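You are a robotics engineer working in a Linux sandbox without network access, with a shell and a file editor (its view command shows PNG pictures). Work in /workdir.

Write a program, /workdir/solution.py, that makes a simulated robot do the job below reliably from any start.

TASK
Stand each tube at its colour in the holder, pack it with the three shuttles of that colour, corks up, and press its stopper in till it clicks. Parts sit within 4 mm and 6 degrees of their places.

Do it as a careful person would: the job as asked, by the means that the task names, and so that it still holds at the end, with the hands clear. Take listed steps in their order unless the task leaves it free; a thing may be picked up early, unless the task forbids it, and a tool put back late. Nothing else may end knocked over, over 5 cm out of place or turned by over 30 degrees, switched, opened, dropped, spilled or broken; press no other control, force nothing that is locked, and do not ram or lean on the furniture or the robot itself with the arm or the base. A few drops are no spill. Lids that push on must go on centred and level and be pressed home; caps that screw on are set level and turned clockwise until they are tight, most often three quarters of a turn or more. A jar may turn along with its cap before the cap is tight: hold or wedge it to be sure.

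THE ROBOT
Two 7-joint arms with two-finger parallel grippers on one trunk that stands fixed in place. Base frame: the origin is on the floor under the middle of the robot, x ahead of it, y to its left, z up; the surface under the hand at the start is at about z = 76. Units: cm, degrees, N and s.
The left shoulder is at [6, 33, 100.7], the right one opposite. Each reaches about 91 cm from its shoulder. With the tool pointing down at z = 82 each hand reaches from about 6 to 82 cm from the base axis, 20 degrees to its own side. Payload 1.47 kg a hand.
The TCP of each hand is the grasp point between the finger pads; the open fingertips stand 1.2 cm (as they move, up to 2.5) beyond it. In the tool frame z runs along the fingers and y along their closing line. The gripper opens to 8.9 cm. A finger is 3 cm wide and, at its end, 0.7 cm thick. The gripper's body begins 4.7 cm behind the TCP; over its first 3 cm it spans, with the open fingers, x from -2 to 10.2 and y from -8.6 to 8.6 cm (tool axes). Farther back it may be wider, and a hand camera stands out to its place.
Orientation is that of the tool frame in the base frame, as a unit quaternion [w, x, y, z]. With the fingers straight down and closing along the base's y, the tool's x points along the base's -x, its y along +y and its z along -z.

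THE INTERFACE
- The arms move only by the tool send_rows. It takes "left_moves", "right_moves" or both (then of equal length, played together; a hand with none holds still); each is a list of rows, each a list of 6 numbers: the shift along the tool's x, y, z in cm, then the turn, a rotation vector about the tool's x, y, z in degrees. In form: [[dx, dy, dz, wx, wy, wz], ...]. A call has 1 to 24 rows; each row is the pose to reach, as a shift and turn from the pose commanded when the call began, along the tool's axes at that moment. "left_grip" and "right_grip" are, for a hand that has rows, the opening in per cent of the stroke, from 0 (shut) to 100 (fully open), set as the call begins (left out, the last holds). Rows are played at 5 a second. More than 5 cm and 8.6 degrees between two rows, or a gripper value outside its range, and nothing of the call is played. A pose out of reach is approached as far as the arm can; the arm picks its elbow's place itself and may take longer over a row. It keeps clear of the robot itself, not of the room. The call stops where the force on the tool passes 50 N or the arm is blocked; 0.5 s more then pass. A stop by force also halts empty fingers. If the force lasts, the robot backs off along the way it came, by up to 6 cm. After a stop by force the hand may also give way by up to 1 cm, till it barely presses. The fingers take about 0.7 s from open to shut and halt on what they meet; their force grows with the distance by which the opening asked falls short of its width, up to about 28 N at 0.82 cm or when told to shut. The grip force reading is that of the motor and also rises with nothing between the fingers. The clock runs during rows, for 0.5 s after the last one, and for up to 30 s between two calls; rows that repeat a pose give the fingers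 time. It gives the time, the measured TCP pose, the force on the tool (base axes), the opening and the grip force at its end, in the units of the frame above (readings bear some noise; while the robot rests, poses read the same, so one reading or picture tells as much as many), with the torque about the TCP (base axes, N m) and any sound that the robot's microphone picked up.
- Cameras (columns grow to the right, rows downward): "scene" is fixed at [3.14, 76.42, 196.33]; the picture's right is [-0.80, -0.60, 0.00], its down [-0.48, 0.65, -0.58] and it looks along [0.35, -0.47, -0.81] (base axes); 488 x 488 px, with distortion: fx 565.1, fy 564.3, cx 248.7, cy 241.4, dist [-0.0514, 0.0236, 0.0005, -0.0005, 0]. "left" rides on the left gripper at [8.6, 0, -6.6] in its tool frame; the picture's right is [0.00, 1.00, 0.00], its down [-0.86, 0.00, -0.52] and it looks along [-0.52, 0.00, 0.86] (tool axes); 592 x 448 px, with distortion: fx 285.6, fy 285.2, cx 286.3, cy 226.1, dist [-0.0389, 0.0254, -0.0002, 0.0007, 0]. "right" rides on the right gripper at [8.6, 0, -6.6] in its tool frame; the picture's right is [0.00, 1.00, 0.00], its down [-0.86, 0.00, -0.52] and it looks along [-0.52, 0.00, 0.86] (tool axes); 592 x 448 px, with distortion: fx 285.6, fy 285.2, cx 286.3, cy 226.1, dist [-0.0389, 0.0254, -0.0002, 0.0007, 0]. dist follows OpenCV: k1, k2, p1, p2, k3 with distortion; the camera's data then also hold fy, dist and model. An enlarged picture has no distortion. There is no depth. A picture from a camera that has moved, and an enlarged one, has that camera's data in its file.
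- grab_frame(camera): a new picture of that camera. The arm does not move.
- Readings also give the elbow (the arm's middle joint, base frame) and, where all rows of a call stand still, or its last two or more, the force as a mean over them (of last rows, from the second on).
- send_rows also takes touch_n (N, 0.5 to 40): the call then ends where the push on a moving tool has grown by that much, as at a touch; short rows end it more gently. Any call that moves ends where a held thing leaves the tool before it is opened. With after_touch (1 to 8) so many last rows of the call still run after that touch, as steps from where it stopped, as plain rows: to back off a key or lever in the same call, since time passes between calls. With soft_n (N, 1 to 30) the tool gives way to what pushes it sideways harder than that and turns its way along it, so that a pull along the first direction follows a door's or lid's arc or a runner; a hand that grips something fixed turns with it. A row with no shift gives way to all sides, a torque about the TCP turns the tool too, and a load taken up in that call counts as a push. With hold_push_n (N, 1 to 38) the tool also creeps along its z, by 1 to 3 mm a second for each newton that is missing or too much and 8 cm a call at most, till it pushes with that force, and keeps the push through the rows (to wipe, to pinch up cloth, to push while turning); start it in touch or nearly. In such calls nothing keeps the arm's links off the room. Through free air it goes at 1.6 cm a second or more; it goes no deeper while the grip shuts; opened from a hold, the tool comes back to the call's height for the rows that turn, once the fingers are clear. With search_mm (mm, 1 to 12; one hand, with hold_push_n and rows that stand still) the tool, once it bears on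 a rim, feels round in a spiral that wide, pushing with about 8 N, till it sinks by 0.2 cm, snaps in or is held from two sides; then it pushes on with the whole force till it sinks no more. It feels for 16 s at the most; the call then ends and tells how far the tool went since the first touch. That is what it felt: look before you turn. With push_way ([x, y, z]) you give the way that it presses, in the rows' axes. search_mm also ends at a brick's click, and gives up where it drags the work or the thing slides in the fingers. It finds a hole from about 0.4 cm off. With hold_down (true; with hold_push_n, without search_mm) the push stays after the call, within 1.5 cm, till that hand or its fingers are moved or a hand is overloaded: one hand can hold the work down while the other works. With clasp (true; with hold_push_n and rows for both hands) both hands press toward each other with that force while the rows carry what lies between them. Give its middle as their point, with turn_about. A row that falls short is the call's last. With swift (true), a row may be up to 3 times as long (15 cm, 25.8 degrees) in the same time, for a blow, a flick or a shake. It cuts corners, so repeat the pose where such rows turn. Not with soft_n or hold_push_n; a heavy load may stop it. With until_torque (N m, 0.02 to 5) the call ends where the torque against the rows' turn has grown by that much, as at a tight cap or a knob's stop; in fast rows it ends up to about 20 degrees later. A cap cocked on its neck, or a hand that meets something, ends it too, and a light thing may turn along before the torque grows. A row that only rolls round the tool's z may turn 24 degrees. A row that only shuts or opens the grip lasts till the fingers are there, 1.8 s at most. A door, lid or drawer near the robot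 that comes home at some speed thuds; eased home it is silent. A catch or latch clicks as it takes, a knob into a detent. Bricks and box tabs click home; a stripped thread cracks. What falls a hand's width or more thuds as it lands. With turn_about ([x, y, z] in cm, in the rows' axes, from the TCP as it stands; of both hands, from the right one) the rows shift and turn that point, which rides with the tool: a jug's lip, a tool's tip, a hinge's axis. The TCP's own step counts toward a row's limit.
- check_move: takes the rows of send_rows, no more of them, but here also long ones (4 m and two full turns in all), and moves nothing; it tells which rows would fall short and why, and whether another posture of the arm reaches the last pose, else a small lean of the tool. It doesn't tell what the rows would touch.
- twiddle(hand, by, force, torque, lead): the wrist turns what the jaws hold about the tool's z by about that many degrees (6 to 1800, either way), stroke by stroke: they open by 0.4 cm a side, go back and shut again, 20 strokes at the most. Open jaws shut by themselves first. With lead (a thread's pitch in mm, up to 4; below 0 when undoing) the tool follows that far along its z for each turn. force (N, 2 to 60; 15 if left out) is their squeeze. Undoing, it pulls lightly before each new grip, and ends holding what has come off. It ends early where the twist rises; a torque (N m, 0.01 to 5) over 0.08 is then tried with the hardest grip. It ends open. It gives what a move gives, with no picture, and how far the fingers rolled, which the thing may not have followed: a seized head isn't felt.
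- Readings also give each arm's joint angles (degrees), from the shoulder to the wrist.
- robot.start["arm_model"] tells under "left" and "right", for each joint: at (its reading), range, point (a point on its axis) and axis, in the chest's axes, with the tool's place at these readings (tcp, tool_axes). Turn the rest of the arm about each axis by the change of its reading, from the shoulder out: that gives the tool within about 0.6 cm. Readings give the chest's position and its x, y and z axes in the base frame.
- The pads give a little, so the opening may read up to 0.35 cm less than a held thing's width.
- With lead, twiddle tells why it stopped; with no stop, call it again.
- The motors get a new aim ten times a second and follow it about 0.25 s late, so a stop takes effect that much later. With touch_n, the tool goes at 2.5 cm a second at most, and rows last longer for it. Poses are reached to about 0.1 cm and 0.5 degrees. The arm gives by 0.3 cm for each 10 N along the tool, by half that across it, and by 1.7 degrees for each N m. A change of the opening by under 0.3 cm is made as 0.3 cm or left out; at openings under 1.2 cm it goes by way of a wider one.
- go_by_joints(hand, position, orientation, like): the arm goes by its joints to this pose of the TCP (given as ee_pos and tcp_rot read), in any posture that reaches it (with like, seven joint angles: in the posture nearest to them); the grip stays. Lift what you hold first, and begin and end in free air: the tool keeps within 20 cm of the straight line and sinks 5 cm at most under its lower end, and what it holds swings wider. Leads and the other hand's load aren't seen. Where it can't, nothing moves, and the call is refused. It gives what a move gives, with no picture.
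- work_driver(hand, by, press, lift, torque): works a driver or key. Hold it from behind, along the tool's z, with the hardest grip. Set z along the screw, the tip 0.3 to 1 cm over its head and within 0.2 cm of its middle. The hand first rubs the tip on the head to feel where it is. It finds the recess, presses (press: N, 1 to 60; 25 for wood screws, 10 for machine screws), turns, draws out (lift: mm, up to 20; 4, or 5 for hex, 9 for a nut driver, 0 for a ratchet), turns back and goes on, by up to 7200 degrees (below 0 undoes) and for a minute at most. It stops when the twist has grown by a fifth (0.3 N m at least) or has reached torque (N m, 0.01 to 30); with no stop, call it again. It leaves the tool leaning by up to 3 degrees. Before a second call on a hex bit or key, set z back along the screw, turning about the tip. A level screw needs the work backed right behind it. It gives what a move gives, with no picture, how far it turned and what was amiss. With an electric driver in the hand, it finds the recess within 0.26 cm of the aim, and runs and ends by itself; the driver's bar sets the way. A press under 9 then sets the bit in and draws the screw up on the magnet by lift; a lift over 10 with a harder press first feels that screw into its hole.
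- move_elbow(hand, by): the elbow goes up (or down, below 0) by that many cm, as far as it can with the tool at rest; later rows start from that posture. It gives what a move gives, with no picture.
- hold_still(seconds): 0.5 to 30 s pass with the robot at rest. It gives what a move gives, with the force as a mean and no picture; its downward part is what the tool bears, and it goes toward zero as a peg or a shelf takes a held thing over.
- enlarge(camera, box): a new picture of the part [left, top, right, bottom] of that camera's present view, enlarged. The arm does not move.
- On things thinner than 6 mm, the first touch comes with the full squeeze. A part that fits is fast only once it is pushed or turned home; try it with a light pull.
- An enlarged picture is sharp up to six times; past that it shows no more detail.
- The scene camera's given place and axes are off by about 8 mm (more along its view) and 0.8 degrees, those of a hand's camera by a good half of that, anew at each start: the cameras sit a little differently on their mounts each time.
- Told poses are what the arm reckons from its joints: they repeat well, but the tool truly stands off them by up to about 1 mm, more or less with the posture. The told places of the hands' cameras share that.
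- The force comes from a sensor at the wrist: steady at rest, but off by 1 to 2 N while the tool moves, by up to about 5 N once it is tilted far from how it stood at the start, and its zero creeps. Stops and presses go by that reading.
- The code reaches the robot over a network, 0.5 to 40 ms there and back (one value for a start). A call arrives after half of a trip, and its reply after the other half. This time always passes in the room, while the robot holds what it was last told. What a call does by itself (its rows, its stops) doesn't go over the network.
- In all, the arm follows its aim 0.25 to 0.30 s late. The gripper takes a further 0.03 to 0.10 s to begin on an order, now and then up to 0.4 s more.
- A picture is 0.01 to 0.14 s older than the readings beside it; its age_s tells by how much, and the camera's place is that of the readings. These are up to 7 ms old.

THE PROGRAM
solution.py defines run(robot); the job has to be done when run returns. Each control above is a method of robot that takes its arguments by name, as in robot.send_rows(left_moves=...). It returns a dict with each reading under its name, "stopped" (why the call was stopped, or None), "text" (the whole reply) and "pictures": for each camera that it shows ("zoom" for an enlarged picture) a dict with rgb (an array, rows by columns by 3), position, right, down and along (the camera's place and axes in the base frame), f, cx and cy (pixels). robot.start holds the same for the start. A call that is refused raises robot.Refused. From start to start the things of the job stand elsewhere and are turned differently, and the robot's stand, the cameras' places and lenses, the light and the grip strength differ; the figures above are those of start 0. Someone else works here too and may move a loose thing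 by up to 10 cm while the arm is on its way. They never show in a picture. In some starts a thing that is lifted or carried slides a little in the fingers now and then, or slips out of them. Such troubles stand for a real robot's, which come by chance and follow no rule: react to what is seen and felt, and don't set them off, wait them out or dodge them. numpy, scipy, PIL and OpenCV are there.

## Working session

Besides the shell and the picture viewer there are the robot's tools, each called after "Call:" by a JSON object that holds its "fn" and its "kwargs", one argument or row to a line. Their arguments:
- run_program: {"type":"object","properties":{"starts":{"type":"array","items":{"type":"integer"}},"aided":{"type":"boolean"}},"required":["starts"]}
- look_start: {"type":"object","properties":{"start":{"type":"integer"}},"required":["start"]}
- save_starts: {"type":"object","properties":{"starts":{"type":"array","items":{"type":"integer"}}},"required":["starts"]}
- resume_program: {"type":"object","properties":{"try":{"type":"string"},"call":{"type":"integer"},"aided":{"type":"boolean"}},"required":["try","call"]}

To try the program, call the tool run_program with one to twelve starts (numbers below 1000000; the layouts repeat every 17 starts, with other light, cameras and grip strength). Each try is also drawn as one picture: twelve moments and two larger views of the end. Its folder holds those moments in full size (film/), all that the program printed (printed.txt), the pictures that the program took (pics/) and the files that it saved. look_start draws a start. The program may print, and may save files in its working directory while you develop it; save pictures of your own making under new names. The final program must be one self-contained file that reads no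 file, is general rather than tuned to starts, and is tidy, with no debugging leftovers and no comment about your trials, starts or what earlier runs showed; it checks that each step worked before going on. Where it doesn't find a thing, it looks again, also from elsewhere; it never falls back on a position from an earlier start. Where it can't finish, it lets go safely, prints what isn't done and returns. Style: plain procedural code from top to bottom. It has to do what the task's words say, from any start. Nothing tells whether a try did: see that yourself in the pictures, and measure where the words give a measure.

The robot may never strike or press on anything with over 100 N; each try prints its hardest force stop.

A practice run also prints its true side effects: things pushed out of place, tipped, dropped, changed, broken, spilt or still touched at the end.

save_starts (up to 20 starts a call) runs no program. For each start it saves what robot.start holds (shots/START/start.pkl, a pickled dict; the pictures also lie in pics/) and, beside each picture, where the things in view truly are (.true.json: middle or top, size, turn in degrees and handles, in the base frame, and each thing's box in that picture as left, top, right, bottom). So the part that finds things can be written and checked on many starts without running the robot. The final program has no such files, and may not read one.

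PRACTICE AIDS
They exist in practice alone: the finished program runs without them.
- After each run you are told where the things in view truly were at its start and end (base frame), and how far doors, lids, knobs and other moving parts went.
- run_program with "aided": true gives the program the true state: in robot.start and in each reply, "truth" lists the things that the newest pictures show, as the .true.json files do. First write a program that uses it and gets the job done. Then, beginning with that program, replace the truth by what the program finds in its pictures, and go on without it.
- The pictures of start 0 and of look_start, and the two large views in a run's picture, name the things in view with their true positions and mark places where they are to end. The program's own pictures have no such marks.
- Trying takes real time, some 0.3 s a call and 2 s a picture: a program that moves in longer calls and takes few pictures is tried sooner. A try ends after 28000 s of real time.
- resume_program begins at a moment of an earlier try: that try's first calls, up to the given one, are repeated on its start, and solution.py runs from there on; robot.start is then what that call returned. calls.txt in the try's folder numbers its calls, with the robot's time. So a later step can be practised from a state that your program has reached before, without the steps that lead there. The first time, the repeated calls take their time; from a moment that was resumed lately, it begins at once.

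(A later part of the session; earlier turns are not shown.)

```bash
cd /workdir; cat src/b_vision.py src/c_find.py
```

```text
# ---------------------------------------------------------------- cameras

def unit(v):
    return v / np.maximum(np.linalg.norm(v, axis=-1, keepdims=True), 1e-9)


def at_height(place, height):
    return np.array([place[0], place[1], height])


def camera(picture, mount):
    """The camera that took a picture, with the mount's error (shift, turn) taken out."""
    u, _, vt = np.linalg.svd(np.column_stack([picture["right"], picture["down"], picture["along"]]))
    axes = u @ vt
    return dict(
        at=np.array(picture["position"]) + axes @ mount[:3],
        axes=axes @ Rotation.from_rotvec(mount[3:]).as_matrix(),
        focal=np.array([picture["f"], picture.get("fy", picture["f"])], float),
        middle=np.array([picture["cx"], picture["cy"]], float),
        dist=np.array(picture.get("dist", np.zeros(5)), float),
        rgb=picture["rgb"])


def project(view, points):
    q = (points - view["at"]) @ view["axes"]
    depth = np.maximum(q[..., 2], 1e-3)
    x, y = np.clip(q[..., 0] / depth, -3, 3), np.clip(q[..., 1] / depth, -3, 3)
    k1, k2, p1, p2, k3 = view["dist"]
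    r = x * x + y * y
    near = np.minimum(r, 2.5)
    gain = 1 + near * (k1 + near * (k2 + near * k3))
    u = x * gain + 2 * p1 * x * y + p2 * (r + 2 * x * x)
    v = y * gain + 2 * p2 * x * y + p1 * (r + 2 * y * y)
    return np.stack([u, v], -1) * view["focal"] + view["middle"]


def sample(image, pixels):
    """The image's values at these pixels; zero outside it."""
    flat = pixels.reshape(-1, 2).astype(np.float32)
    padded = np.pad(flat, ((0, -len(flat) % 256), (0, 0))).reshape(-1, 256, 2)
    values = cv2.remap(image, padded, None, cv2.INTER_LINEAR)
    return values.reshape(padded.shape[0] * 256, -1)[:len(flat)].reshape(pixels.shape[:-1] + image.shape[2:])


def slopes(rgb, blur):
    smooth = cv2.GaussianBlur(rgb.astype(np.float32), (0, 0), blur)
    return cv2.Scharr(smooth, cv2.CV_32F, 1, 0, scale=1 / 32), cv2.Scharr(smooth, cv2.CV_32F, 0, 1, scale=1 / 32)


def edge_field(rgb, blur):
    """Per pixel: the edge's energy along twice its direction (two values), and in all. It is measured
    against the grain and against gradual shading."""
    gx, gy = slopes(rgb, blur)
    xx, yy, xy = (gx * gx).sum(2), (gy * gy).sum(2), (gx * gy).sum(2)
    grain = (0.035 * cv2.GaussianBlur(rgb.astype(np.float32).mean(2), (0, 0), 4) + 1.2) ** 2 / blur ** 2
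    shading = 2 * np.square(slopes(rgb, 6 * blur)).sum((0, 3))
    return np.dstack([xx - yy, 2 * xy, xx + yy]) / (grain + shading)[..., None]


def finger_reach(opening):
    return 1.2 + np.sqrt(5.5 ** 2 - (opening / 2 - 0.9) ** 2) - 4.2


def finger_boxes(opening):
    """The fingers and their links as boxes (low corner, high corner) in the tool frame."""
    tip, face = finger_reach(opening), opening / 2
    boxes = [((-1.5, face, tip - 3.8), (1.5, face + 0.7, tip)),
             ((-0.8, face, tip - 5.0), (0.8, face + 1.4, tip - 1.2)),
             ((-1.5, face, tip - 6.0), (1.5, face + 2.2, tip - 3.8)),
             ((-1.0, face, -6.0), (1.0, face + 4.6, tip - 5.0))]
    return boxes + [((a[0], -b[1], a[2]), (b[0], -a[1], b[2])) for a, b in boxes]


def box_points(low, high, pitch):
    steps = [np.linspace(a, b, int(np.ceil((b - a) / pitch)) + 1) for a, b in zip(low, high)]
    return np.stack(np.meshgrid(*steps), -1).reshape(-1, 3)


def make_view(picture, mount, tcp, frame, opening):
    """A camera with its edge fields and, per pixel, how far it sees before the hand is in the way."""
    view = dict(camera(picture, mount), tcp=tcp, frame=frame)
    sees = np.full(view["rgb"].shape[:2], 200, np.float32)
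    slices = []
    for low, high in finger_boxes(opening) + [((-2, -5, -5.5), (3, 5, -4.5))]:
        for z in np.linspace(low[2], high[2], 7)[:-1]:
            points = tcp + box_points((*low[:2], z), (*high[:2], z + (high[2] - low[2]) / 6), 1.5) @ frame.T
            slices.append((np.linalg.norm(points - view["at"], axis=1).min(), project(view, points)))
    for distance, pixels in sorted(slices, key=lambda piece: -piece[0]):
        cv2.fillConvexPoly(sees, cv2.convexHull(np.round(pixels).astype(np.int32)), float(distance + 0.4))
    margin = 2 * int(view["focal"][0] / 110) + 1
    view["sees"] = cv2.erode(sees, np.ones((margin, margin)), borderValue=0)
    view["edges"] = edge_field(view["rgb"], 1.0)
    blurred = edge_field(view["rgb"], view["focal"][0] / 150)
    for name, field in (("fine", view["edges"]), ("coarse", blurred)):
        view[name] = field[..., :2] / (field[..., 2:] + 1)
    return view


def in_sight(view, points, pixels):
    return sample(view["sees"], pixels) > np.linalg.norm(points - view["at"], axis=-1)


def calibrate(pictures):
    """The mount's error that makes the table's pattern agree between these pictures, or None."""
    sift, spots = cv2.SIFT_create(1500, contrastThreshold=0.02), []
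    for picture in pictures:
        view = camera(picture, np.zeros(6))
        keys, marks = sift.detectAndCompute(cv2.cvtColor(view["rgb"], cv2.COLOR_RGB2GRAY), None)
        if len(keys) < 20:
            continue
        (fx, fy), (cx, cy) = view["focal"], view["middle"]
        pixels = np.array([key.pt for key in keys]).reshape(-1, 1, 2) - 0.25
        flat = cv2.undistortPoints(pixels, np.array([[fx, 0, cx], [0, fy, cy], [0, 0, 1]]), view["dist"])
        spots.append((picture, np.c_[flat[:, 0], np.ones(len(keys))], marks))

    def on_table(picture, rays, mount):
        view = camera(picture, mount)
        rays = rays @ view["axes"].T
        return view["at"][:2] + rays[:, :2] * (TABLE - view["at"][2]) / rays[:, 2:]

    pairs = []
    for i, (first, rays_a, marks_a) in enumerate(spots):
        for second, rays_b, marks_b in spots[:i]:
            matches = cv2.BFMatcher().knnMatch(marks_a, marks_b, k=2)
            matches = [m for m, rival in matches if m.distance < 0.75 * rival.distance]
            a, b = rays_a[[m.queryIdx for m in matches]], rays_b[[m.trainIdx for m in matches]]
            gap = on_table(first, a, np.zeros(6)) - on_table(second, b, np.zeros(6))
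            close = np.linalg.norm(gap, axis=1) < 2.5
            if close.sum() >= 20:
                flat = cv2.findHomography(a[close, :2], b[close, :2], cv2.RANSAC, 0.0035)[1][:, 0] > 0
                pairs.append((first, a[close][flat], second, b[close][flat]))
    if len(pairs) < 4:
        return None

    def gaps(mount):
        parts = [on_table(p, a, mount) - on_table(q, b, mount) for p, a, q, b in pairs]
        return np.concatenate(parts).ravel() * 38 / (38 - mount[2])

    return least_squares(gaps, np.zeros(6), loss="soft_l1", f_scale=0.05).x


# ---------------------------------------------------------------- outlines

def outline(kind, view, places, axes, density=1.0):
    """For each pose: points on the part's outline, their tangents and weights (zero where hidden)."""
    shape = SHAPES[kind]
    rise = ((view["at"] - places) * axes).sum(1, keepdims=True)
    out = view["at"] - places - rise * axes + 1e-4
    off = np.linalg.norm(out, axis=1, keepdims=True)
    local = np.stack([out / off, np.cross(axes, out / off), axes], 1)
    pieces = []

    def add(point, tangent, weight):
        columns = np.broadcast_arrays(*point, *tangent, weight, off)
        pieces.append(np.stack(columns[:7], -1))

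    for height, radius, weight in shape["rings"]:
        t = np.linspace(0, 2 * np.pi, int(density * (20 + 8 * radius)), endpoint=False)
        add((radius * np.cos(t), radius * np.sin(t), height), (-np.sin(t), np.cos(t), 0), weight)
    for h1, r1, h2, r2 in shape["walls"]:
        slope = (r2 - r1) / (h2 - h1)
        cos = (r1 + slope * (rise - h1)) / off
        height = np.linspace(h1, h2, int(density * min(2 + 2 * (h2 - h1), 14)))
        radius = r1 + slope * (height - h1)
        for side in (-1, 1):
            sin = side * np.sqrt(np.maximum(1 - cos ** 2, 0))
            add((radius * cos, radius * sin, height), (slope * cos, slope * sin, 1),
                np.clip(2 - 2 * abs(cos), 0, 1))
    if shape["dome"]:
        far = np.hypot(off, rise)
        lift, wide = shape["dome"] ** 2 / far, shape["dome"] * np.sqrt(1 - (shape["dome"] / far) ** 2)
        vx, vz = off / far, rise / far
        t = np.linspace(0, 2 * np.pi, int(density * 40), endpoint=False)
        height = lift * vz + wide * vx * np.cos(t)
        add((lift * vx - wide * vz * np.cos(t), wide * np.sin(t), height),
            (vz * np.sin(t), np.cos(t), -vx * np.sin(t)), 1.0 * (height > -0.05))
    points, tangents, weights = np.split(np.concatenate(pieces, 1), [3, 6], -1)
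    sight = unit(np.stack([off, 0 * off, rise], -1) - points)
    path = points[:, :, None] + sight[:, :, None] * np.array([0.15, 0.4, 1, 2, 4, 6, 7, 8, 12])[:, None]
    solid = np.interp(path[..., 2], *np.transpose(shape["profile"]), left=0, right=0)
    hidden = (np.hypot(path[..., 0], path[..., 1]) < solid - 0.02).any(2)
    # What shows right beside the head's edge would only be taken for that edge.
    passing = points - sight * points[..., 2:] / np.maximum(sight[..., 2:], 0.1)
    beside = np.linalg.norm(passing, axis=-1) < np.interp(0, *np.transpose(shape["profile"])) + 0.25
    length = np.linalg.norm(np.cross(unit(tangents), sight), axis=-1)
    weights = weights[..., 0] * length * ~(hidden | beside & (points[..., 2] < -0.5))
    return places[:, None] + points @ local, tangents @ local, weights


def across(view, points, tangents):
    """Pixels of outline points and twice the direction across the outline there, as (cos, sin)."""
    pixels = project(view, points)
    tx, ty = np.moveaxis(unit(project(view, points + 0.02 * tangents) - pixels), -1, 0)
    return pixels, np.stack([ty * ty - tx * tx, -2 * tx * ty], -1)


def tally(kind, views, places, axes, scale):
    """For each pose: how much of the outline follows edges in the pictures, and how much is in sight."""
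    places, axes = np.broadcast_arrays(np.atleast_2d(places), np.atleast_2d(axes))
    density = 1.0 if scale == "fine" else 0.5
    total, seen = 0, 0
    for view in views:
        points, tangents, weights = outline(kind, view, places, axes, density)
        pixels, normal = across(view, points, tangents)
        weights = weights * in_sight(view, points, pixels) / density
        total = total + (weights * (sample(view[scale], pixels) * normal).sum(-1)).sum(1)
        seen = seen + weights.sum(1)
    return total, seen


def agreement(kind, views, place, axis):
    """How well the pictures' edges follow the outline, from about 0 (chance) to 1."""
    total, seen = tally(kind, views, place, axis, "fine")
    return float(total[0] / (seen[0] + 8))


def evidence(kind, views, places, axes, scale="fine"):
    """For each pose: what speaks for it. An outline that is hidden counts neither for nor against."""
    total, seen = tally(kind, views, places, axes, scale)
    return total - 0.25 * seen


def refine(kind, views, place, axis, spread, reach=0.3, frame=np.eye(3)):
    """Fits a pose to the edges near its outline. Spread: how far it may be off along and about
    the frame's axes (three in cm, three in degrees)."""
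    place, axis = np.array(place, float), np.array(axis, float)
    stiff = np.kron(np.eye(2), frame.T) / (np.array(spread) * np.repeat([1, np.pi / 180], 3))[:, None]
    moved, steps = np.zeros(6), np.linspace(-1, 1, 25)
    for width in np.geomspace(reach, 0.08, 6):
        rows, gaps, trust = [], [], []
        for view in views:
            points, tangents, weights = (v[0] for v in outline(kind, view, place[None], axis[None], 2))
            sight = points - view["at"]
            pixel = np.linalg.norm(sight, axis=1) / view["focal"][0]
            normal = unit(np.cross(sight, tangents))
            span = np.maximum(1.5 * width, 2.5 * pixel)
            pixels = project(view, points[:, None] + (span[:, None] * steps)[..., None] * normal[:, None])
            energy = (sample(view["edges"], pixels)[..., :2] * across(view, points, tangents)[1][:, None]).sum(-1)
            before, here, after = energy[:, :-4], energy[:, 2:-2], energy[:, 4:]
            peak = (here >= energy[:, 1:-3]) & (here >= energy[:, 3:-1]) & (here > 0.1)
            merit = peak * np.sqrt(abs(here) / (abs(here) + 6)) * np.exp(-2 * steps[2:-2] ** 2)
            best = np.arange(len(points)), merit.argmax(1)
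            bend = np.maximum(2 * here[best] - before[best] - after[best], 1e-6)
            gaps.append(span * (steps[2:-2][best[1]] + np.clip((after[best] - before[best]) / bend, -1, 1) / 12))
            rows.append(np.c_[normal, np.cross(points - place, normal)])
            strong = peak[best] * abs(here[best]) / (abs(here[best]) + 1)
            trust.append(weights * strong * in_sight(view, points, pixels[:, 12]) / (0.1 ** 2 + (2 * pixel) ** 2))
        rows, gaps, trust = map(np.concatenate, (rows, gaps, trust))
        step = np.zeros(6)
        for _ in range(4):
            weight = trust / (1 + ((gaps - rows @ step) / (0.5 * width)) ** 2) ** 2
            step = np.linalg.solve((rows.T * weight) @ rows + stiff.T @ stiff,
                                   (rows.T * weight) @ gaps - stiff.T @ stiff @ moved)
        moved += step
        place, axis = place + step[:3], Rotation.from_rotvec(step[3:]).apply(axis)
    return place, axis


def ring_map(views, middle, half, radii, pitch=0.125):
    """Over a level square: how well the edges follow rings of these radii round each spot."""
    x, y = (m + np.arange(-h, h + pitch / 2, pitch) for m, h in zip(middle, np.broadcast_to(half, 2) + radii[0]))
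    spots = np.stack(np.broadcast_arrays(x[None], y[:, None], middle[2]), -1)
    n = int(radii[0] / pitch) + 3
    kx, ky = np.meshgrid(*[np.arange(-n, n + 1) * pitch] * 2)
    r = np.hypot(kx, ky) + 1e-6
    ring = sum(np.exp(-0.5 * ((r - radius) / 0.09) ** 2) for radius in radii)
    ring /= ring.sum()
    total, seen = 0, 0
    for view in views:
        pixels = project(view, spots)
        free = np.float32(in_sight(view, spots, pixels) & (unit(view["at"] - spots)[..., 2] > 0.6))
        if free.any():
            field = edge_field(sample(view["rgb"], pixels), 1.0)
            field = field[..., :2] * (free / (field[..., 2] + 1))[..., None]
            total = total + cv2.filter2D(field[..., 0], -1, ring * (kx * kx - ky * ky) / r ** 2)
            total = total + cv2.filter2D(field[..., 1], -1, ring * 2 * kx * ky / r ** 2)
            seen = seen + cv2.filter2D(free, -1, ring)
    score = np.zeros(spots.shape[:2]) + total / (seen + 0.5)
    edge = int(radii[0] / pitch)
    return spots[edge:-edge, edge:-edge], score[edge:-edge, edge:-edge]


def ring_peaks(views, middle, half, radii, count):
    spots, score = ring_map(views, middle, half, radii)
    peaks = (score == maximum_filter(score, 13)) & (score > 0.08)
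    order = np.argsort(-score[peaks])[:count]
    return spots[peaks][order], score[peaks][order]


# ---------------------------------------------------------------- finding the parts

def square_to(axis):
    first = unit(np.cross(axis, [0.31, 0.95, 0.07]))
    return first, np.cross(axis, first)


def fan(axis, widest, step):
    """Directions up to so many degrees off an axis, about a step apart."""
    first, second = square_to(axis)
    found = [np.array([axis], float)]
    for tilt in np.radians(np.arange(step, widest + 0.1, step)):
        t = np.linspace(0, 2 * np.pi, max(int(360 * np.sin(tilt) / step), 1), endpoint=False)[:, None]
        found.append(np.cos(tilt) * axis + np.sin(tilt) * (np.cos(t) * first + np.sin(t) * second))
    return np.concatenate(found)


def lean(axis, towards=UP):
    return np.degrees(np.arccos(np.clip(axis @ towards, -1, 1)))


def lies(part):
    return lean(part["axis"]) > 45


def looks(view, points):
    """Of each point in a grid: whether it shows red, green, blue or pale, and whether it shows at all."""
    pixels = project(view, points)
    rgb = (sample(view["rgb"], pixels).astype(np.float32) + 2) / 257
    hue, vivid, bright = np.moveaxis(cv2.cvtColor(rgb, cv2.COLOR_RGB2HSV), -1, 0)
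    return np.array([((hue < 12) | (hue > 335)) & (vivid > 0.42), (abs(hue - 122) < 62) & (vivid > 0.2),
                     (abs(hue - 240) < 35) & (vivid > 0.28), (vivid < 0.35) & (bright > 0.15),
                     bright > 0]) * np.float32(in_sight(view, points, pixels))


def shares(views, place, axis, low, high):
    """Of a strip of a part's surface, given by its two edges (height, radius): the shares that
    look red, green, blue and pale."""
    first, second = square_to(axis)
    t = np.linspace(0, 2 * np.pi, 36, endpoint=False)[:, None]
    out = np.cos(t) * first + np.sin(t) * second
    strip = np.linspace(low, high, 5)
    points = place + strip[:, :1, None] * axis + strip[:, 1:, None] * out
    normals = unit((high[0] - low[0]) * out + (low[1] - high[1]) * axis)
    sums = np.zeros(5)
    for view in views:
        sight = view["at"] - points
        weight = np.maximum((unit(sight) * normals).sum(-1) - 0.15, 0) / np.linalg.norm(sight, axis=-1)
        sums += (weight * view["focal"][0] * looks(view, points)).sum((1, 2))
    return sums[:4] / (sums[4] + 1e-6)


def surface_of(kind, views, place, axis):
    """The colour of a part at this pose, and how like such a part its surface looks (0.3 to 1)."""
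    if kind == "tube":
        tint = shares(views, place, axis, (-5, 3.5), (-1, 3.5))
        surface = 1 - shares(views, place, axis, (0, 3.42), (0, 3.28))[:3].sum()
    elif kind == "shuttle":
        tint = shares(views, place, axis, (-0.75, 1.28), (-0.25, 1.28))
        surface = shares(views, place, axis, (0.7, 1.07), (1.2, 0.4))[3]
    elif kind == "stopper":
        tint = np.zeros(4)
        surface = shares(views, place, axis, (0, 3.2), (0, 1.0))[3]
    else:
        tint = shares(views, place, axis, (-2.4, 2.5), (-2.4, 0.5))
        surface = 2 * tint[:3].max()
    second, first = np.sort(tint[:3])[1:]
    return COLOURS[tint[:3].argmax()] if first > max(0.15, 2 * second) else None, min(1.0, 0.3 + surface)


def judge(kind, views, place, axis):
    """A part at this pose, with its colour and a score from its outline and its surface together."""
    colour, likeness = surface_of(kind, views, place, axis)
    return dict(kind=kind, place=place, axis=axis, colour=colour, score=agreement(kind, views, place, axis) * likeness)


def best_fit(kind, views, places, axes, spread, frame=np.eye(3), tries=3):
    """Tries these poses, fits the few best that differ, and gives the fit that the edges bear out best."""
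    places, axes = (v.reshape(-1, 3) for v in np.broadcast_arrays(places, axes))
    scores, fits = evidence(kind, views, places, axes, "coarse"), []
    for _ in range(min(tries, len(scores))):
        i = scores.argmax()
        fits.append(refine(kind, views, places[i], axes[i], spread, 0.15, frame))
        scores[np.linalg.norm(places - places[i], axis=1) + 7 * np.linalg.norm(axes - axes[i], axis=1) < 0.3] = -1e9
    return max(fits, key=lambda pose: evidence(kind, views, *pose)[0])


def fit_level(kind, views, spot, half):
    """The best place of an upright part or a mouth whose height is about known."""
    places = spot + box_points((-half, -half, 0), (half, half, 0), 0.08)
    return best_fit(kind, views, places, UP, (0.2, 0.2, 0.15, 0.05, 0.05, 1))[0]


def find_mouth(kind, views, spot):
    """The place of a socket's mouth or a tube's rim that is near this spot and at its height."""
    peaks = ring_peaks(views, spot, 2.0, MARKS[kind], 1)[0]
    fits = [fit_level(kind, views, start, 0.48) for start in (spot, *peaks)]
    mouth = max(fits, key=lambda place: evidence(kind, views, place, UP)[0])
    if agreement(kind, views, mouth, UP) < 0.3:
        raise Setback(f"the {kind} isn't where it should be")
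    return at_height(mouth, spot[2])


def facing(views, spot, count=5):
    """The views that show a spot best."""
    patch = spot + box_points((-2, -2, 0), (2, 2, 0), 2)
    worth = [in_sight(view, patch, project(view, patch)).mean() * max(unit(view["at"] - spot)[2] - 0.5, 0)
             for view in views]
    return [views[i] for i in np.argsort(worth)[::-1][:count] if worth[i] > 0.03]


def fit_standing(kind, views, spot):
    """The best pose of a part near this spot. It may stand level, or lean on a board's edge."""
    sight = np.mean([(view["at"] - spot) / (view["at"] - spot)[2] for view in views], 0)
    levels = [height - spot[2] for height in LEVELS[kind] if abs(height - spot[2]) < 2]
    fits = [(fit_level(kind, views, spot + level * sight, 0.32), UP) for level in levels]
    margins = [0] * len(fits)
    if kind in ("shuttle", "stopper"):
        (head, body), step = PIECES[kind], 1.5 if kind == "shuttle" else 4
        for level in (-0.7, -0.2, 0.3):
            places = spot + level * sight + box_points((-0.3, -0.3, 0), (0.3, 0.3, 0), 0.1)
            place = best_fit(head, views, places, UP, (0.2, 0.2, 0.15, 0.1, 0.1, 1), tries=1)[0]
            pose = best_fit(body, views, place, fan(UP, 24, step), (0.1, 0.1, 0.1, step, step, 1), tries=1)
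            fits.append(refine(kind, views, *pose, (0.1, 0.1, 0.1, 1, 1, 1), 0.1))
            margins.append(2 * len(views) ** 0.5)
    best = np.argmax([evidence(kind, views, *pose)[0] - margin for pose, margin in zip(fits, margins)])
    return judge(kind, views, *fits[best])


def find_standing(kind, views, middle, half, count):
    """The standing parts of a kind in a level square, the surest first."""
    spots, scores = ring_peaks(views, middle, half, MARKS[kind], 5 * count)
    tries = [(score, spot, facing(views, spot)) for spot, score in zip(spots, scores)]
    tries.sort(key=lambda one: -one[0] * surface_of(kind, one[2], one[1], UP)[1])
    found = [fit_standing(kind, near, spot) for _, spot, near in tries[:count] if near]
    return distinct([part for part in found if part["score"] > SURE[kind]])


def fit_lying(kind, views, place, axis):
    """The best pose of a part that lies on its side about so."""
    aside = unit(np.cross(UP, axis))
    own = np.column_stack([np.cross(aside, axis), aside, axis])
    (wide, long, widest, step), middle = PLAY[kind], place - PIVOT[kind] * axis
    for share in (1, 0.4):
        axes = fan(axis, share * widest, share * step)[:, None]
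        middles = middle + share * box_points((-0.4, -wide, -long), (0.4, wide, long), 0.4) @ own.T
        place, axis = best_fit(kind, views, middles + PIVOT[kind] * axes, axes, (0.3, 0.3, 0.3, 3, 3, 3), tries=2)
        middle = place - PIVOT[kind] * axis
    if kind == "tube":
        ends = [(place, axis), (place - FOOT[kind] * axis, -axis)]
        place, axis = max(ends, key=lambda pose: shares(views, *pose, (STRIPE - 0.15, 3.5), (STRIPE + 0.15, 3.5))[3])
    return judge(kind, views, place, axis)


def find_lying(kind, colour, views, middle, half, count):
    """The parts of a kind and colour that lie on their sides in a level square, the surest first."""
    x, y = (m + np.arange(-h, h, 0.25) for m, h in zip(middle, half))
    cells = np.stack(np.meshgrid(np.arange(len(x)), np.arange(len(y))), -1)
    turns = np.radians(np.arange(0, 360, 7.5))
    ways, tries = np.c_[np.cos(turns), np.sin(turns)], []
    for height, slope in RESTS[kind]:
        spots = np.stack(np.broadcast_arrays(x[None], y[:, None], height + 0.95 * WIDTH[kind]), -1)
        tints = sum(looks(view, spots) * (unit(view["at"] - spots)[..., 2] > 0.55) for view in views)
        tints = np.float32(np.log(0.15 + tints[[COLOURS.index(colour), 3]] / (tints[4] + 0.3)))
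        tints = [cv2.GaussianBlur(tint, (0, 0), 0.7) + 2 for tint in tints]
        scores = np.array([sum(weight * sample(tints[pale], cells + 4 * (along * way + aside * way[::-1] * [-1, 1]))
                               for along, aside, pale, weight in PATTERN[kind]) for way in ways])
        peaks = (scores == maximum_filter(scores, 15, mode="wrap")) & (scores > 0.5 * scores.max())
        for way, row, column in np.argwhere(peaks):
            axis = unit(np.r_[ways[way], np.tan(np.radians(slope))])
            tries.append((scores[way, row, column], np.array([x[column], y[row], height]), axis))
    tries.sort(key=lambda one: -one[0])
    tries = [(facing(views, spot - PIVOT[kind] * axis, 4), spot, axis) for _, spot, axis in tries[:count]]
    found = [fit_lying(kind, *one) for one in tries if one[0]]
    return distinct([part for part in found if part["score"] > SURE[kind] and part["colour"] == colour])


def distinct(parts):
    kept = []
    for part in sorted(parts, key=lambda part: -part["score"]):
        room = 2.0 if part["kind"] == "shuttle" else 5.0
        if all(np.linalg.norm(part["place"] - other["place"]) > room for other in kept):
            kept.append(part)
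    return kept


def blot_out(view, kind, place, axis):
    """The view without what this part covers."""
    first, second = square_to(axis)
    t = np.linspace(0, 2 * np.pi, 36)[:, None]
    points = [place + h * axis + (r + 0.1) * (np.cos(t) * first + np.sin(t) * second)
              for h, r in SHAPES[kind]["profile"]]
    sees = view["sees"].copy()
    cv2.fillConvexPoly(sees, cv2.convexHull(project(view, np.concatenate(points)).astype(np.int32)), 0)
    return dict(view, sees=sees)


def from_hand(view):
    """The view in the tool's frame."""
    return dict(view, at=view["frame"].T @ (view["at"] - view["tcp"]), axes=view["frame"].T @ view["axes"])


def fit_held(kind, views, held):
    """A part's pose in the tool frame, and its score. It may have slid or swung between the pads."""
    views, (place, axis), (head, body) = [from_hand(view) for view in views], held, PIECES[kind]
    own = np.column_stack([np.cross([0, 1, 0], axis), [0, 1, 0], axis])

    def likelier(piece, stayed, moved):
        gain = evidence(piece, views, *moved)[0] - evidence(piece, views, *stayed)[0]
        return moved if gain > 3 * len(views) ** 0.5 else stayed

    spread = (0.15, 0.15, 0.1, 0.1, 0.1, 1)
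    places = place + box_points((-0.75, -0.15, -0.9), (0.75, 0.15, 0.45), 0.15) @ own.T
    place, axis = likelier(head, refine(head, views, place, axis, spread, 0.2, own),
                           best_fit(head, views, places, axis, spread, own))
    spread = (0.01, 0.01, 0.01, 1, 1, 1)
    axes = fan(axis, *{"tube": (12, 0.5), "shuttle": (30, 1), "stopper": (21, 3)}[kind])
    axes = axes[abs(axes[:, 1]) < (0.27 if kind == "shuttle" else 0.02)]
    place, axis = likelier(body, refine(body, views, place, axis, spread, 0.15, own),
                           best_fit(body, views, place, axes, spread, own, 6))
    return (place, axis), min(agreement(head, views, place, axis), agreement(kind, views, place, axis))


def count_corks(views, mouth):
    """How many shuttles a tube holds, from how deep the top cork is; 0 if no cork shows."""
    places = [fit_level("cork", views, np.array([mouth[0], mouth[1], height]), 0.48) for height in CORKS]
    scores = [agreement("cork", views, place, UP) for place in places]
    return 1 + int(np.argmax(scores)) if max(scores) > 0.3 else 0
```

```bash
cd /workdir; cat src/z_dev.py dev/x_drop.py; cat dev/mock2.py dev/mock3.py; cat dev/iksim.py
```

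```text
# ---- dev wrapper
import pickle, sys, time, traceback
_LOG, _OUT, _STATE = [], [], dict(n=0, call=0, reply={})
_run = run
def _say(*a): _OUT.append(f"[{_STATE['call']} t{_STATE['reply'].get('time', 0):.0f} p{_STATE['n']}] " + " ".join(str(x) for x in a))
def _fmt(v):
    if isinstance(v, dict) and "kind" in v: return f"<{v['kind']} {v['colour']} {np.round(v['place'], 2)} lean {lean(v['axis']):.1f} s{v['score']:.2f}>"
    if isinstance(v, dict): return v.get("hand", "{}")
    if isinstance(v, tuple) and len(v) == 2 and all(getattr(x, "shape", 0) == (3,) for x in v): return f"{np.round(v[0], 2)} p{np.degrees(np.arctan2(v[1][0], -v[1][2])):.1f} r{np.degrees(v[1][1]):.1f}"
    if isinstance(v, (list, tuple)): return "[" + ", ".join(_fmt(x) for x in v) + "]"
    if isinstance(v, np.ndarray): return str(np.round(v, 2)) if v.size < 7 else "M"
    if isinstance(v, (float, np.floating)): return f"{v:.2f}"
    return str(v)
class _Proxy:
    def __init__(s, r): s._r = r; s.start = r.start; s.Refused = r.Refused
    def __getattr__(s, name):
        def f(**kw):
            r = getattr(s._r, name)(**kw); _STATE["call"] += 1
            pics = {k: {a: b for a, b in p.items() if a != "rgb"} for k, p in (r.get("pictures") or {}).items()}
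            if pics: _STATE["n"] += 1
            if "time" in r: _STATE["reply"] = r
            stack = [f.name for f in traceback.extract_stack()[:-1] if not f.name.startswith(("_", "<"))]
            _LOG.append(dict(call=_STATE["call"], name=name, kw=kw, pics=pics, n=_STATE["n"], stack=stack[-6:], now={k: v for k, v in r.items() if k not in ("pictures", "text")}, heard=[l for l in r["text"].split("\n") if "heard" in l]))
            if r.get("stopped") and "row's line" not in r["stopped"]: _say("STOP", r["stopped"])
            if _LOG[-1]["heard"]: _say(_LOG[-1]["heard"])
            return r
        return f
def _trace(name, args=True):
    g = globals().get(name)
    if g is None: return
    def _w(*a, **k):
        if args == "pre": _say(">>", name, *[_fmt(x) for x in a[1:]])
        t = time.process_time()
        r = g(*a, **k)
        if args != "pre" and not (name == "find_standing" and len(a[1]) > 3): _say(name, *([_fmt(x) for x in a if isinstance(x, str)] if args else []), "->", _fmt(r))
        if name == "calibrate": _STATE.setdefault("mounts", []).append(r)
        if name == "survey": _say("world", "%.1fs" % (time.process_time() - t), {k: v.round(2) for k, v in a[0]["sockets"].items()}, *["\n      " + _fmt(p) for p in a[0]["parts"]])
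        _LOG.append(dict(fn=name, call=_STATE["call"], n=_STATE["n"], res=r if name in ("fit_held", "line_up", "lower_in", "count_corks", "find_standing") else None, args=[x for x in a if isinstance(x, (str, tuple, np.ndarray))]))
        return r
    _w.__name__ = name
    globals()[name] = _w
for _n in ("stand_tube", "pack_shuttle", "close_tube", "survey", "pick_up", "clear_hands", "recount", "lift_fallen"): _trace(_n, "pre")
for _n in ("calibrate", "plan_grip", "fit_held", "line_up", "lower_in", "count_corks", "find_standing", "plan_lift"): _trace(_n)
def _sb(self, *a):
    Exception.__init__(self, *a); _say("SETBACK", *a); _STATE.setdefault("sb", []).append(str(a[0])[:40])
Setback.__init__ = _sb
def run(robot):
    globals()["print"] = lambda *a: _say(*a) if a[0] == "setback:" else sys.stdout.write(" ".join(map(str, a)) + "\n")
    try: _run(_Proxy(robot))
    except Exception: _say(traceback.format_exc()); print(traceback.format_exc()[-120:])
    print(_STATE.get("sb", [])[:6])
    pickle.dump(dict(log=_LOG, mounts=_STATE.get("mounts"), start={k: v for k, v in robot.start.items() if k != "pictures"}), open("log.pkl", "wb")); open("out.txt", "w").write("\n".join(_OUT) + "\n")

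# ---- test scenario: let parts go on the way, then survey
def _fake_slip(job, rng, part, goal, leave_out):
    arm = pick_up(job, part, goal, leave_out)
    kind = part["kind"]; pose = arm["held"]["pose"]
    heading = best_heading(job, arm, kind, pose, at_height(goal, SEATED[kind]), UP, leave_out)[1]
    tcp, frame = hand_pose(pose, at_height(goal, CLEAR) + FOOT[kind] * UP, UP, heading)
    ahead = unit(frame[:, 0] * [1, 1, 0])
    end = tcp + 6 * np.cross(ahead, UP) * -SIDE[arm["hand"]] - 7 * ahead
    start = at_height(arm["aim"][0], end[2]); corner = np.array([min(start[0], end[0]), end[1] if start[0] < end[0] else start[1], end[2]])
    corner = np.array([min(start[0], end[0]), start[1] if start[0] > end[0] else end[1], end[2]])
    u = rng.uniform(0.25, 1.0)
    a, b, u = (start, corner, u / 0.35) if u < 0.35 else (corner, end, (u - 0.35) / 0.65)
    at = a + u * (b - a)
    travel(arm, at, frame, hang=end[2] - CLEAR)
    move(arm, (at + 8 * unit(b - a + [0, 0.01, 0]), frame), step=4.5, grip=100)
    arm["held"] = None; _say("DROPPED", kind, at.round(1)); park(arm)
def _run(robot):
    job = dict(arms=[unfold(robot, hand) for hand in SIDE], surveys=0, sockets={}, parts=[], misses=[], spare=[], stood={}, packed=dict.fromkeys(COLOURS, 0), closed=set())
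    rng = np.random.default_rng(int(robot.start["pictures"]["left"]["rgb"].sum()))
    survey(job)
    tubes = rng.random() < 0.5
    first = rng.integers(2)
    for i, colour in enumerate(COLOURS):
        try:
            if tubes and i >= first: _fake_slip(job, rng, loose(job, "tube", colour)[0], job["sockets"][colour], None)
            else: stand_tube(job, loose(job, "tube", colour)[0], colour)
        except (Setback, IndexError): clear_hands(job)
    for colour in COLOURS * (1 if tubes else 2):
        try: _fake_slip(job, rng, loose(job, "shuttle", colour)[0], job["sockets"][colour], job["stood"].get(colour))
        except (Setback, IndexError): clear_hands(job)
    job["arms_saved"] = [{k: v for k, v in a.items() if k not in ("robot", "reply")} for a in job["arms"]]
    pickle.dump({k: v for k, v in job.items() if k != "arms"}, open("job.pkl", "wb")); _say("SAVED")
    survey(job)
# runs the real job code with true perception and kinematics only
import lib
from mock import *
G=lib.__dict__
class Bot2(Bot):
    class Refused(Exception): pass
    def __init__(s): Bot.__init__(s); s.open={h:8.88 for h in SIDE}; s.text=''; s.minE=[]
    def rep(s):
        r=Bot.rep(s)
        for h in SIDE: r[h+'_opening']=s.open[h]; r[h+'_contact_force']=[0,0,30 if s.text else 0]
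        r['text']=s.text; return r
    def send_rows(s,**k):
        for h in SIDE:
            if h+'_grip' in k: s.open[h]={g['shut']:g['width'] for g in GRIPS.values()}.get(k[h+'_grip'],k[h+'_grip']*0.0888)
            if h+'_moves' in k:
                R=np.array(k[h+'_moves']); D=np.diff(np.r_[np.zeros((1,6)),R],axis=0)
                assert len(R)<=24 and np.linalg.norm(D[:,:3],axis=1).max()<5.01,('rows',len(R))
        s.text='snap' if sys._getframe(4).f_code.co_name=='close_tube' else ''
        return Bot.send_rows(s,**k)
CUR={}
def patch():
    G['look']=lambda arm,*a,**k: dict(tcp=arm['aim'][0],frame=arm['aim'][1])
    def near(kind,place): return dict(min([p for p in CUR['job']['parts'] if p['kind']==kind] or [dict(kind=kind,place=place,axis=UP,score=1,colour=None)],key=lambda p:np.linalg.norm(p['place']-place)))
    G['find_standing']=lambda kind,views,m,h,c: []
    G['fit_standing']=lambda kind,views,spot: near(kind,spot)
    G['fit_near']=lambda views,part: dict(part)
    G['best_fit']=lambda kind,views,places,axes,*a,**k:(np.reshape(places,(-1,3)).mean(0),axes)
    G['agreement']=lambda *a:1
    G['fit_held']=lambda kind,views,held:(held,1)
    G['blot_out']=lambda v,*a:v
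    G['find_mouth']=lambda k,v,s:s
    G['count_corks']=lambda *a:3
patch()
def newjob(s,seed):
    rng=np.random.default_rng(seed*100+s); bot=Bot2()
    lens=dict(at=np.array([8.6,0,-6.6]))
    job=dict(arms=[dict(hand=h,robot=bot,held=None,lens=lens) for h in SIDE],misses=[],spare=[],stood={},packed=dict.fromkeys(COLOURS,0),closed=set(),surveys=0); job['sockets'],job['parts']=layout(s)
    for a in job['arms']: unwind(a,*survey_pose(a,SURVEY[0]))
    for p in job['parts']:
        if p['kind']=='shuttle' and seed and rng.random()<0.5:
            t=rng.uniform(0,6.3); d=np.array([np.cos(t),np.sin(t),0]); q=p['place']+rng.uniform(3,10)*d
            if all(np.linalg.norm((q-o['place'])[:2])>6.5 for o in job['parts'] if o is not p) and all(np.linalg.norm((q-o)[:2])>9 for o in job['sockets'].values()):
                p['place']=q; t=rng.uniform(0,6.3)
                if rng.random()<0.6: p['axis']=unit(UP+0.22*np.array([np.cos(t),np.sin(t),0]))
    CUR['job']=job; return job,bot,rng
if __name__=='__main__':
    import traceback
    for seed in eval(sys.argv[1]):
      for s in range(17):
        job,bot,rng=newjob(s,seed); notes=[]
        for _ in range(5):
            try: clear_hands(job); work(job); break
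            except Setback as e: notes.append((str(e),[f.name for f in traceback.extract_tb(e.__traceback__)][2:-1]))
        T=np.array(bot.tr)
        print(s,steps_done(job),'j6 %.0f lim %.0f ey %.0f ez %.0f j4 %.0f unw %d'%(T[:,5].min(),abs(T[:,[0,2,4,6]]).max(),T[:,7].max(),T[:,8].min(),T[:,3].min(),bot.unw),notes)
# fallen parts: random lying poses, kinematics only
from mock2 import *
import traceback
G['fit_lying']=lambda kind,views,place,axis: dict(place=place,axis=axis,score=1)
def lying(job,rng,kind,part):
    others=dict(job,parts=[p for p in job['parts'] if p is not part]); cyl=obstacles(others); hx=np.mean([p[0] for p in job['sockets'].values()])
    while True:
        t=rng.uniform(0,6.3); sl=np.radians(RESTS[kind][0][1]); a=np.array([np.cos(t)*np.cos(sl),np.sin(t)*np.cos(sl),np.sin(sl)])
        p=np.array([rng.uniform(36,hx+14),rng.uniform(-35,8) if kind=='shuttle' else rng.uniform(0,50),RESTS[kind][0][0]])
        prof=np.array(SHAPES[kind]['profile']); ok=True
        for h in np.linspace(prof[0,0],prof[-1,0],10):
            q=p+h*a; r=np.interp(h,*prof.T)
            ok&=clearance(at_height(q,70)[None],cyl)>r and 33<q[0]<hx+18
        if ok: part.update(place=p,axis=a); return
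kind=sys.argv[1]; stats=[]
for seed in eval(sys.argv[2]):
  for s in range(17):
    job,bot,rng=newjob(s,0); rng=np.random.default_rng(seed*100+s); notes=[]
    P=[p for p in job['parts'] if p['kind']==kind]; part=P[rng.integers(len(P))]
    for p in list(job['parts']):
        if p['kind']=='tube' or (kind=='shuttle' and p['kind']=='shuttle'):
            job['spare'].append(p['place']-FOOT[p['kind']]*UP)
            if p is part: continue
            if p['kind']=='tube': p['place']=at_height(job['sockets'][p['colour']],RIM); job['stood'][p['colour']]=p
            else: job['parts']=[q for q in job['parts'] if q is not p]
    lying(job,rng,kind,part); p0=dict(part); n=0; t0=time.time(); pl=[]
    try:
        while lies(part) and n<3:
            q=plan_lift(job,part); pl.append((q[0]['hand'][0],round(np.degrees(np.arctan2(q[1][1][0],-q[1][1][2]))),round(lean(q[3][1][:,2],-UP))))
            lift_fallen(job,part); part=job['parts'][-1]; n+=1
    except Setback as e: notes.append((str(e),[(f.name,f.lineno) for f in traceback.extract_tb(e.__traceback__)][1:3]))
    T=np.array(bot.tr) if bot.tr else np.zeros((1,10))
    stats.append((n,not notes))
    if notes or len(sys.argv)>3 or T[:,7].max()>50 or abs(T[:,[0,2,4,6]]).max()>165 or T[:,8].min()<105: print(s,p0['place'].round(),round(np.degrees(np.arctan2(p0['axis'][1],p0['axis'][0]))),pl,'j6 %.0f lim %.0f ey %.0f ez %.0f unw %d %.0fs'%(T[:,5].min(),abs(T[:,[0,2,4,6]]).max(),T[:,7].max(),T[:,8].min(),bot.unw,time.time()-t0),notes,flush=True)
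from collections import Counter
print(Counter(stats))
from kin import *
def fkj(hand,q):
    m=M[hand]; R=np.eye(3); t=np.zeros(3); pts=[]; axs=[]
    for i in range(7):
        a=np.array(m['axis'][i]); a=a/np.linalg.norm(a); p=np.array(m['point'][i])
        pts.append(R@p+t+chest); axs.append(R@a)
        th=np.radians(q[i]-m['at'][i]); K=np.array([[0,-a[2],a[1]],[a[2],0,-a[0]],[-a[1],a[0],0]]); Ri=np.eye(3)+np.sin(th)*K+(1-np.cos(th))*K@K
        t=t+R@(p-Ri@p); R=R@Ri
    P=R@np.array(m['tcp'])+t+chest; A=R@np.array(m['tool_axes']).T
    axs=np.array(axs); pts=np.array(pts)
    return P,A,np.r_[np.cross(axs,P-pts).T/100,axs.T],pts[3]
def step(hand,q,p,R,gain=0,ref=None,lam=1e-4):
    r=np.array(M[hand]['range']); q=q.copy()
    for it in range(30):
        P,A,J,E=fkj(hand,q); e=np.r_[(p-P)/100,Rot.from_matrix(R@A.T).as_rotvec()]
        if np.linalg.norm(e)<2e-4 and it: break
        Ji=J.T@np.linalg.inv(J@J.T+lam*np.eye(6)); dq=Ji@e
        if gain and it==0: dq+=(np.eye(7)-Ji@J)@np.radians(ref-q)*gain
        dq*=min(1,0.15/max(abs(dq).max(),1e-9)); q=np.clip(q+np.degrees(dq),r[:,0],r[:,1])
    return q,np.linalg.norm(p-P),E
if __name__=='__main__':
    from rl import *
    for name in ['013_start100','013_start102']:
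        r=Run(name); prev=r.start; k=0
        for l in r.log:
            if 'now' not in l or 'time' not in l['now']: continue
            for h in SIDE:
                if h+'_moves' in l['kw'] and len(l['kw'][h+'_moves'])>9 and not l['now']['stopped'] and l['call']>26 and k<14:
                    q0=np.array(prev[h+'_joint angles']); P,A,_,_=fkj(h,q0); q=q0
                    for row in l['kw'][h+'_moves']: q,e,E=step(h,q,P+A@row[:3],A@Rot.from_rotvec(row[3:],degrees=True).as_matrix())
                    print(l['call'],h[0],q0.round(),np.round(l['now'][h+'_joint angles']),(q-l['now'][h+'_joint angles']).round()); k+=1
            prev=l['now']
```

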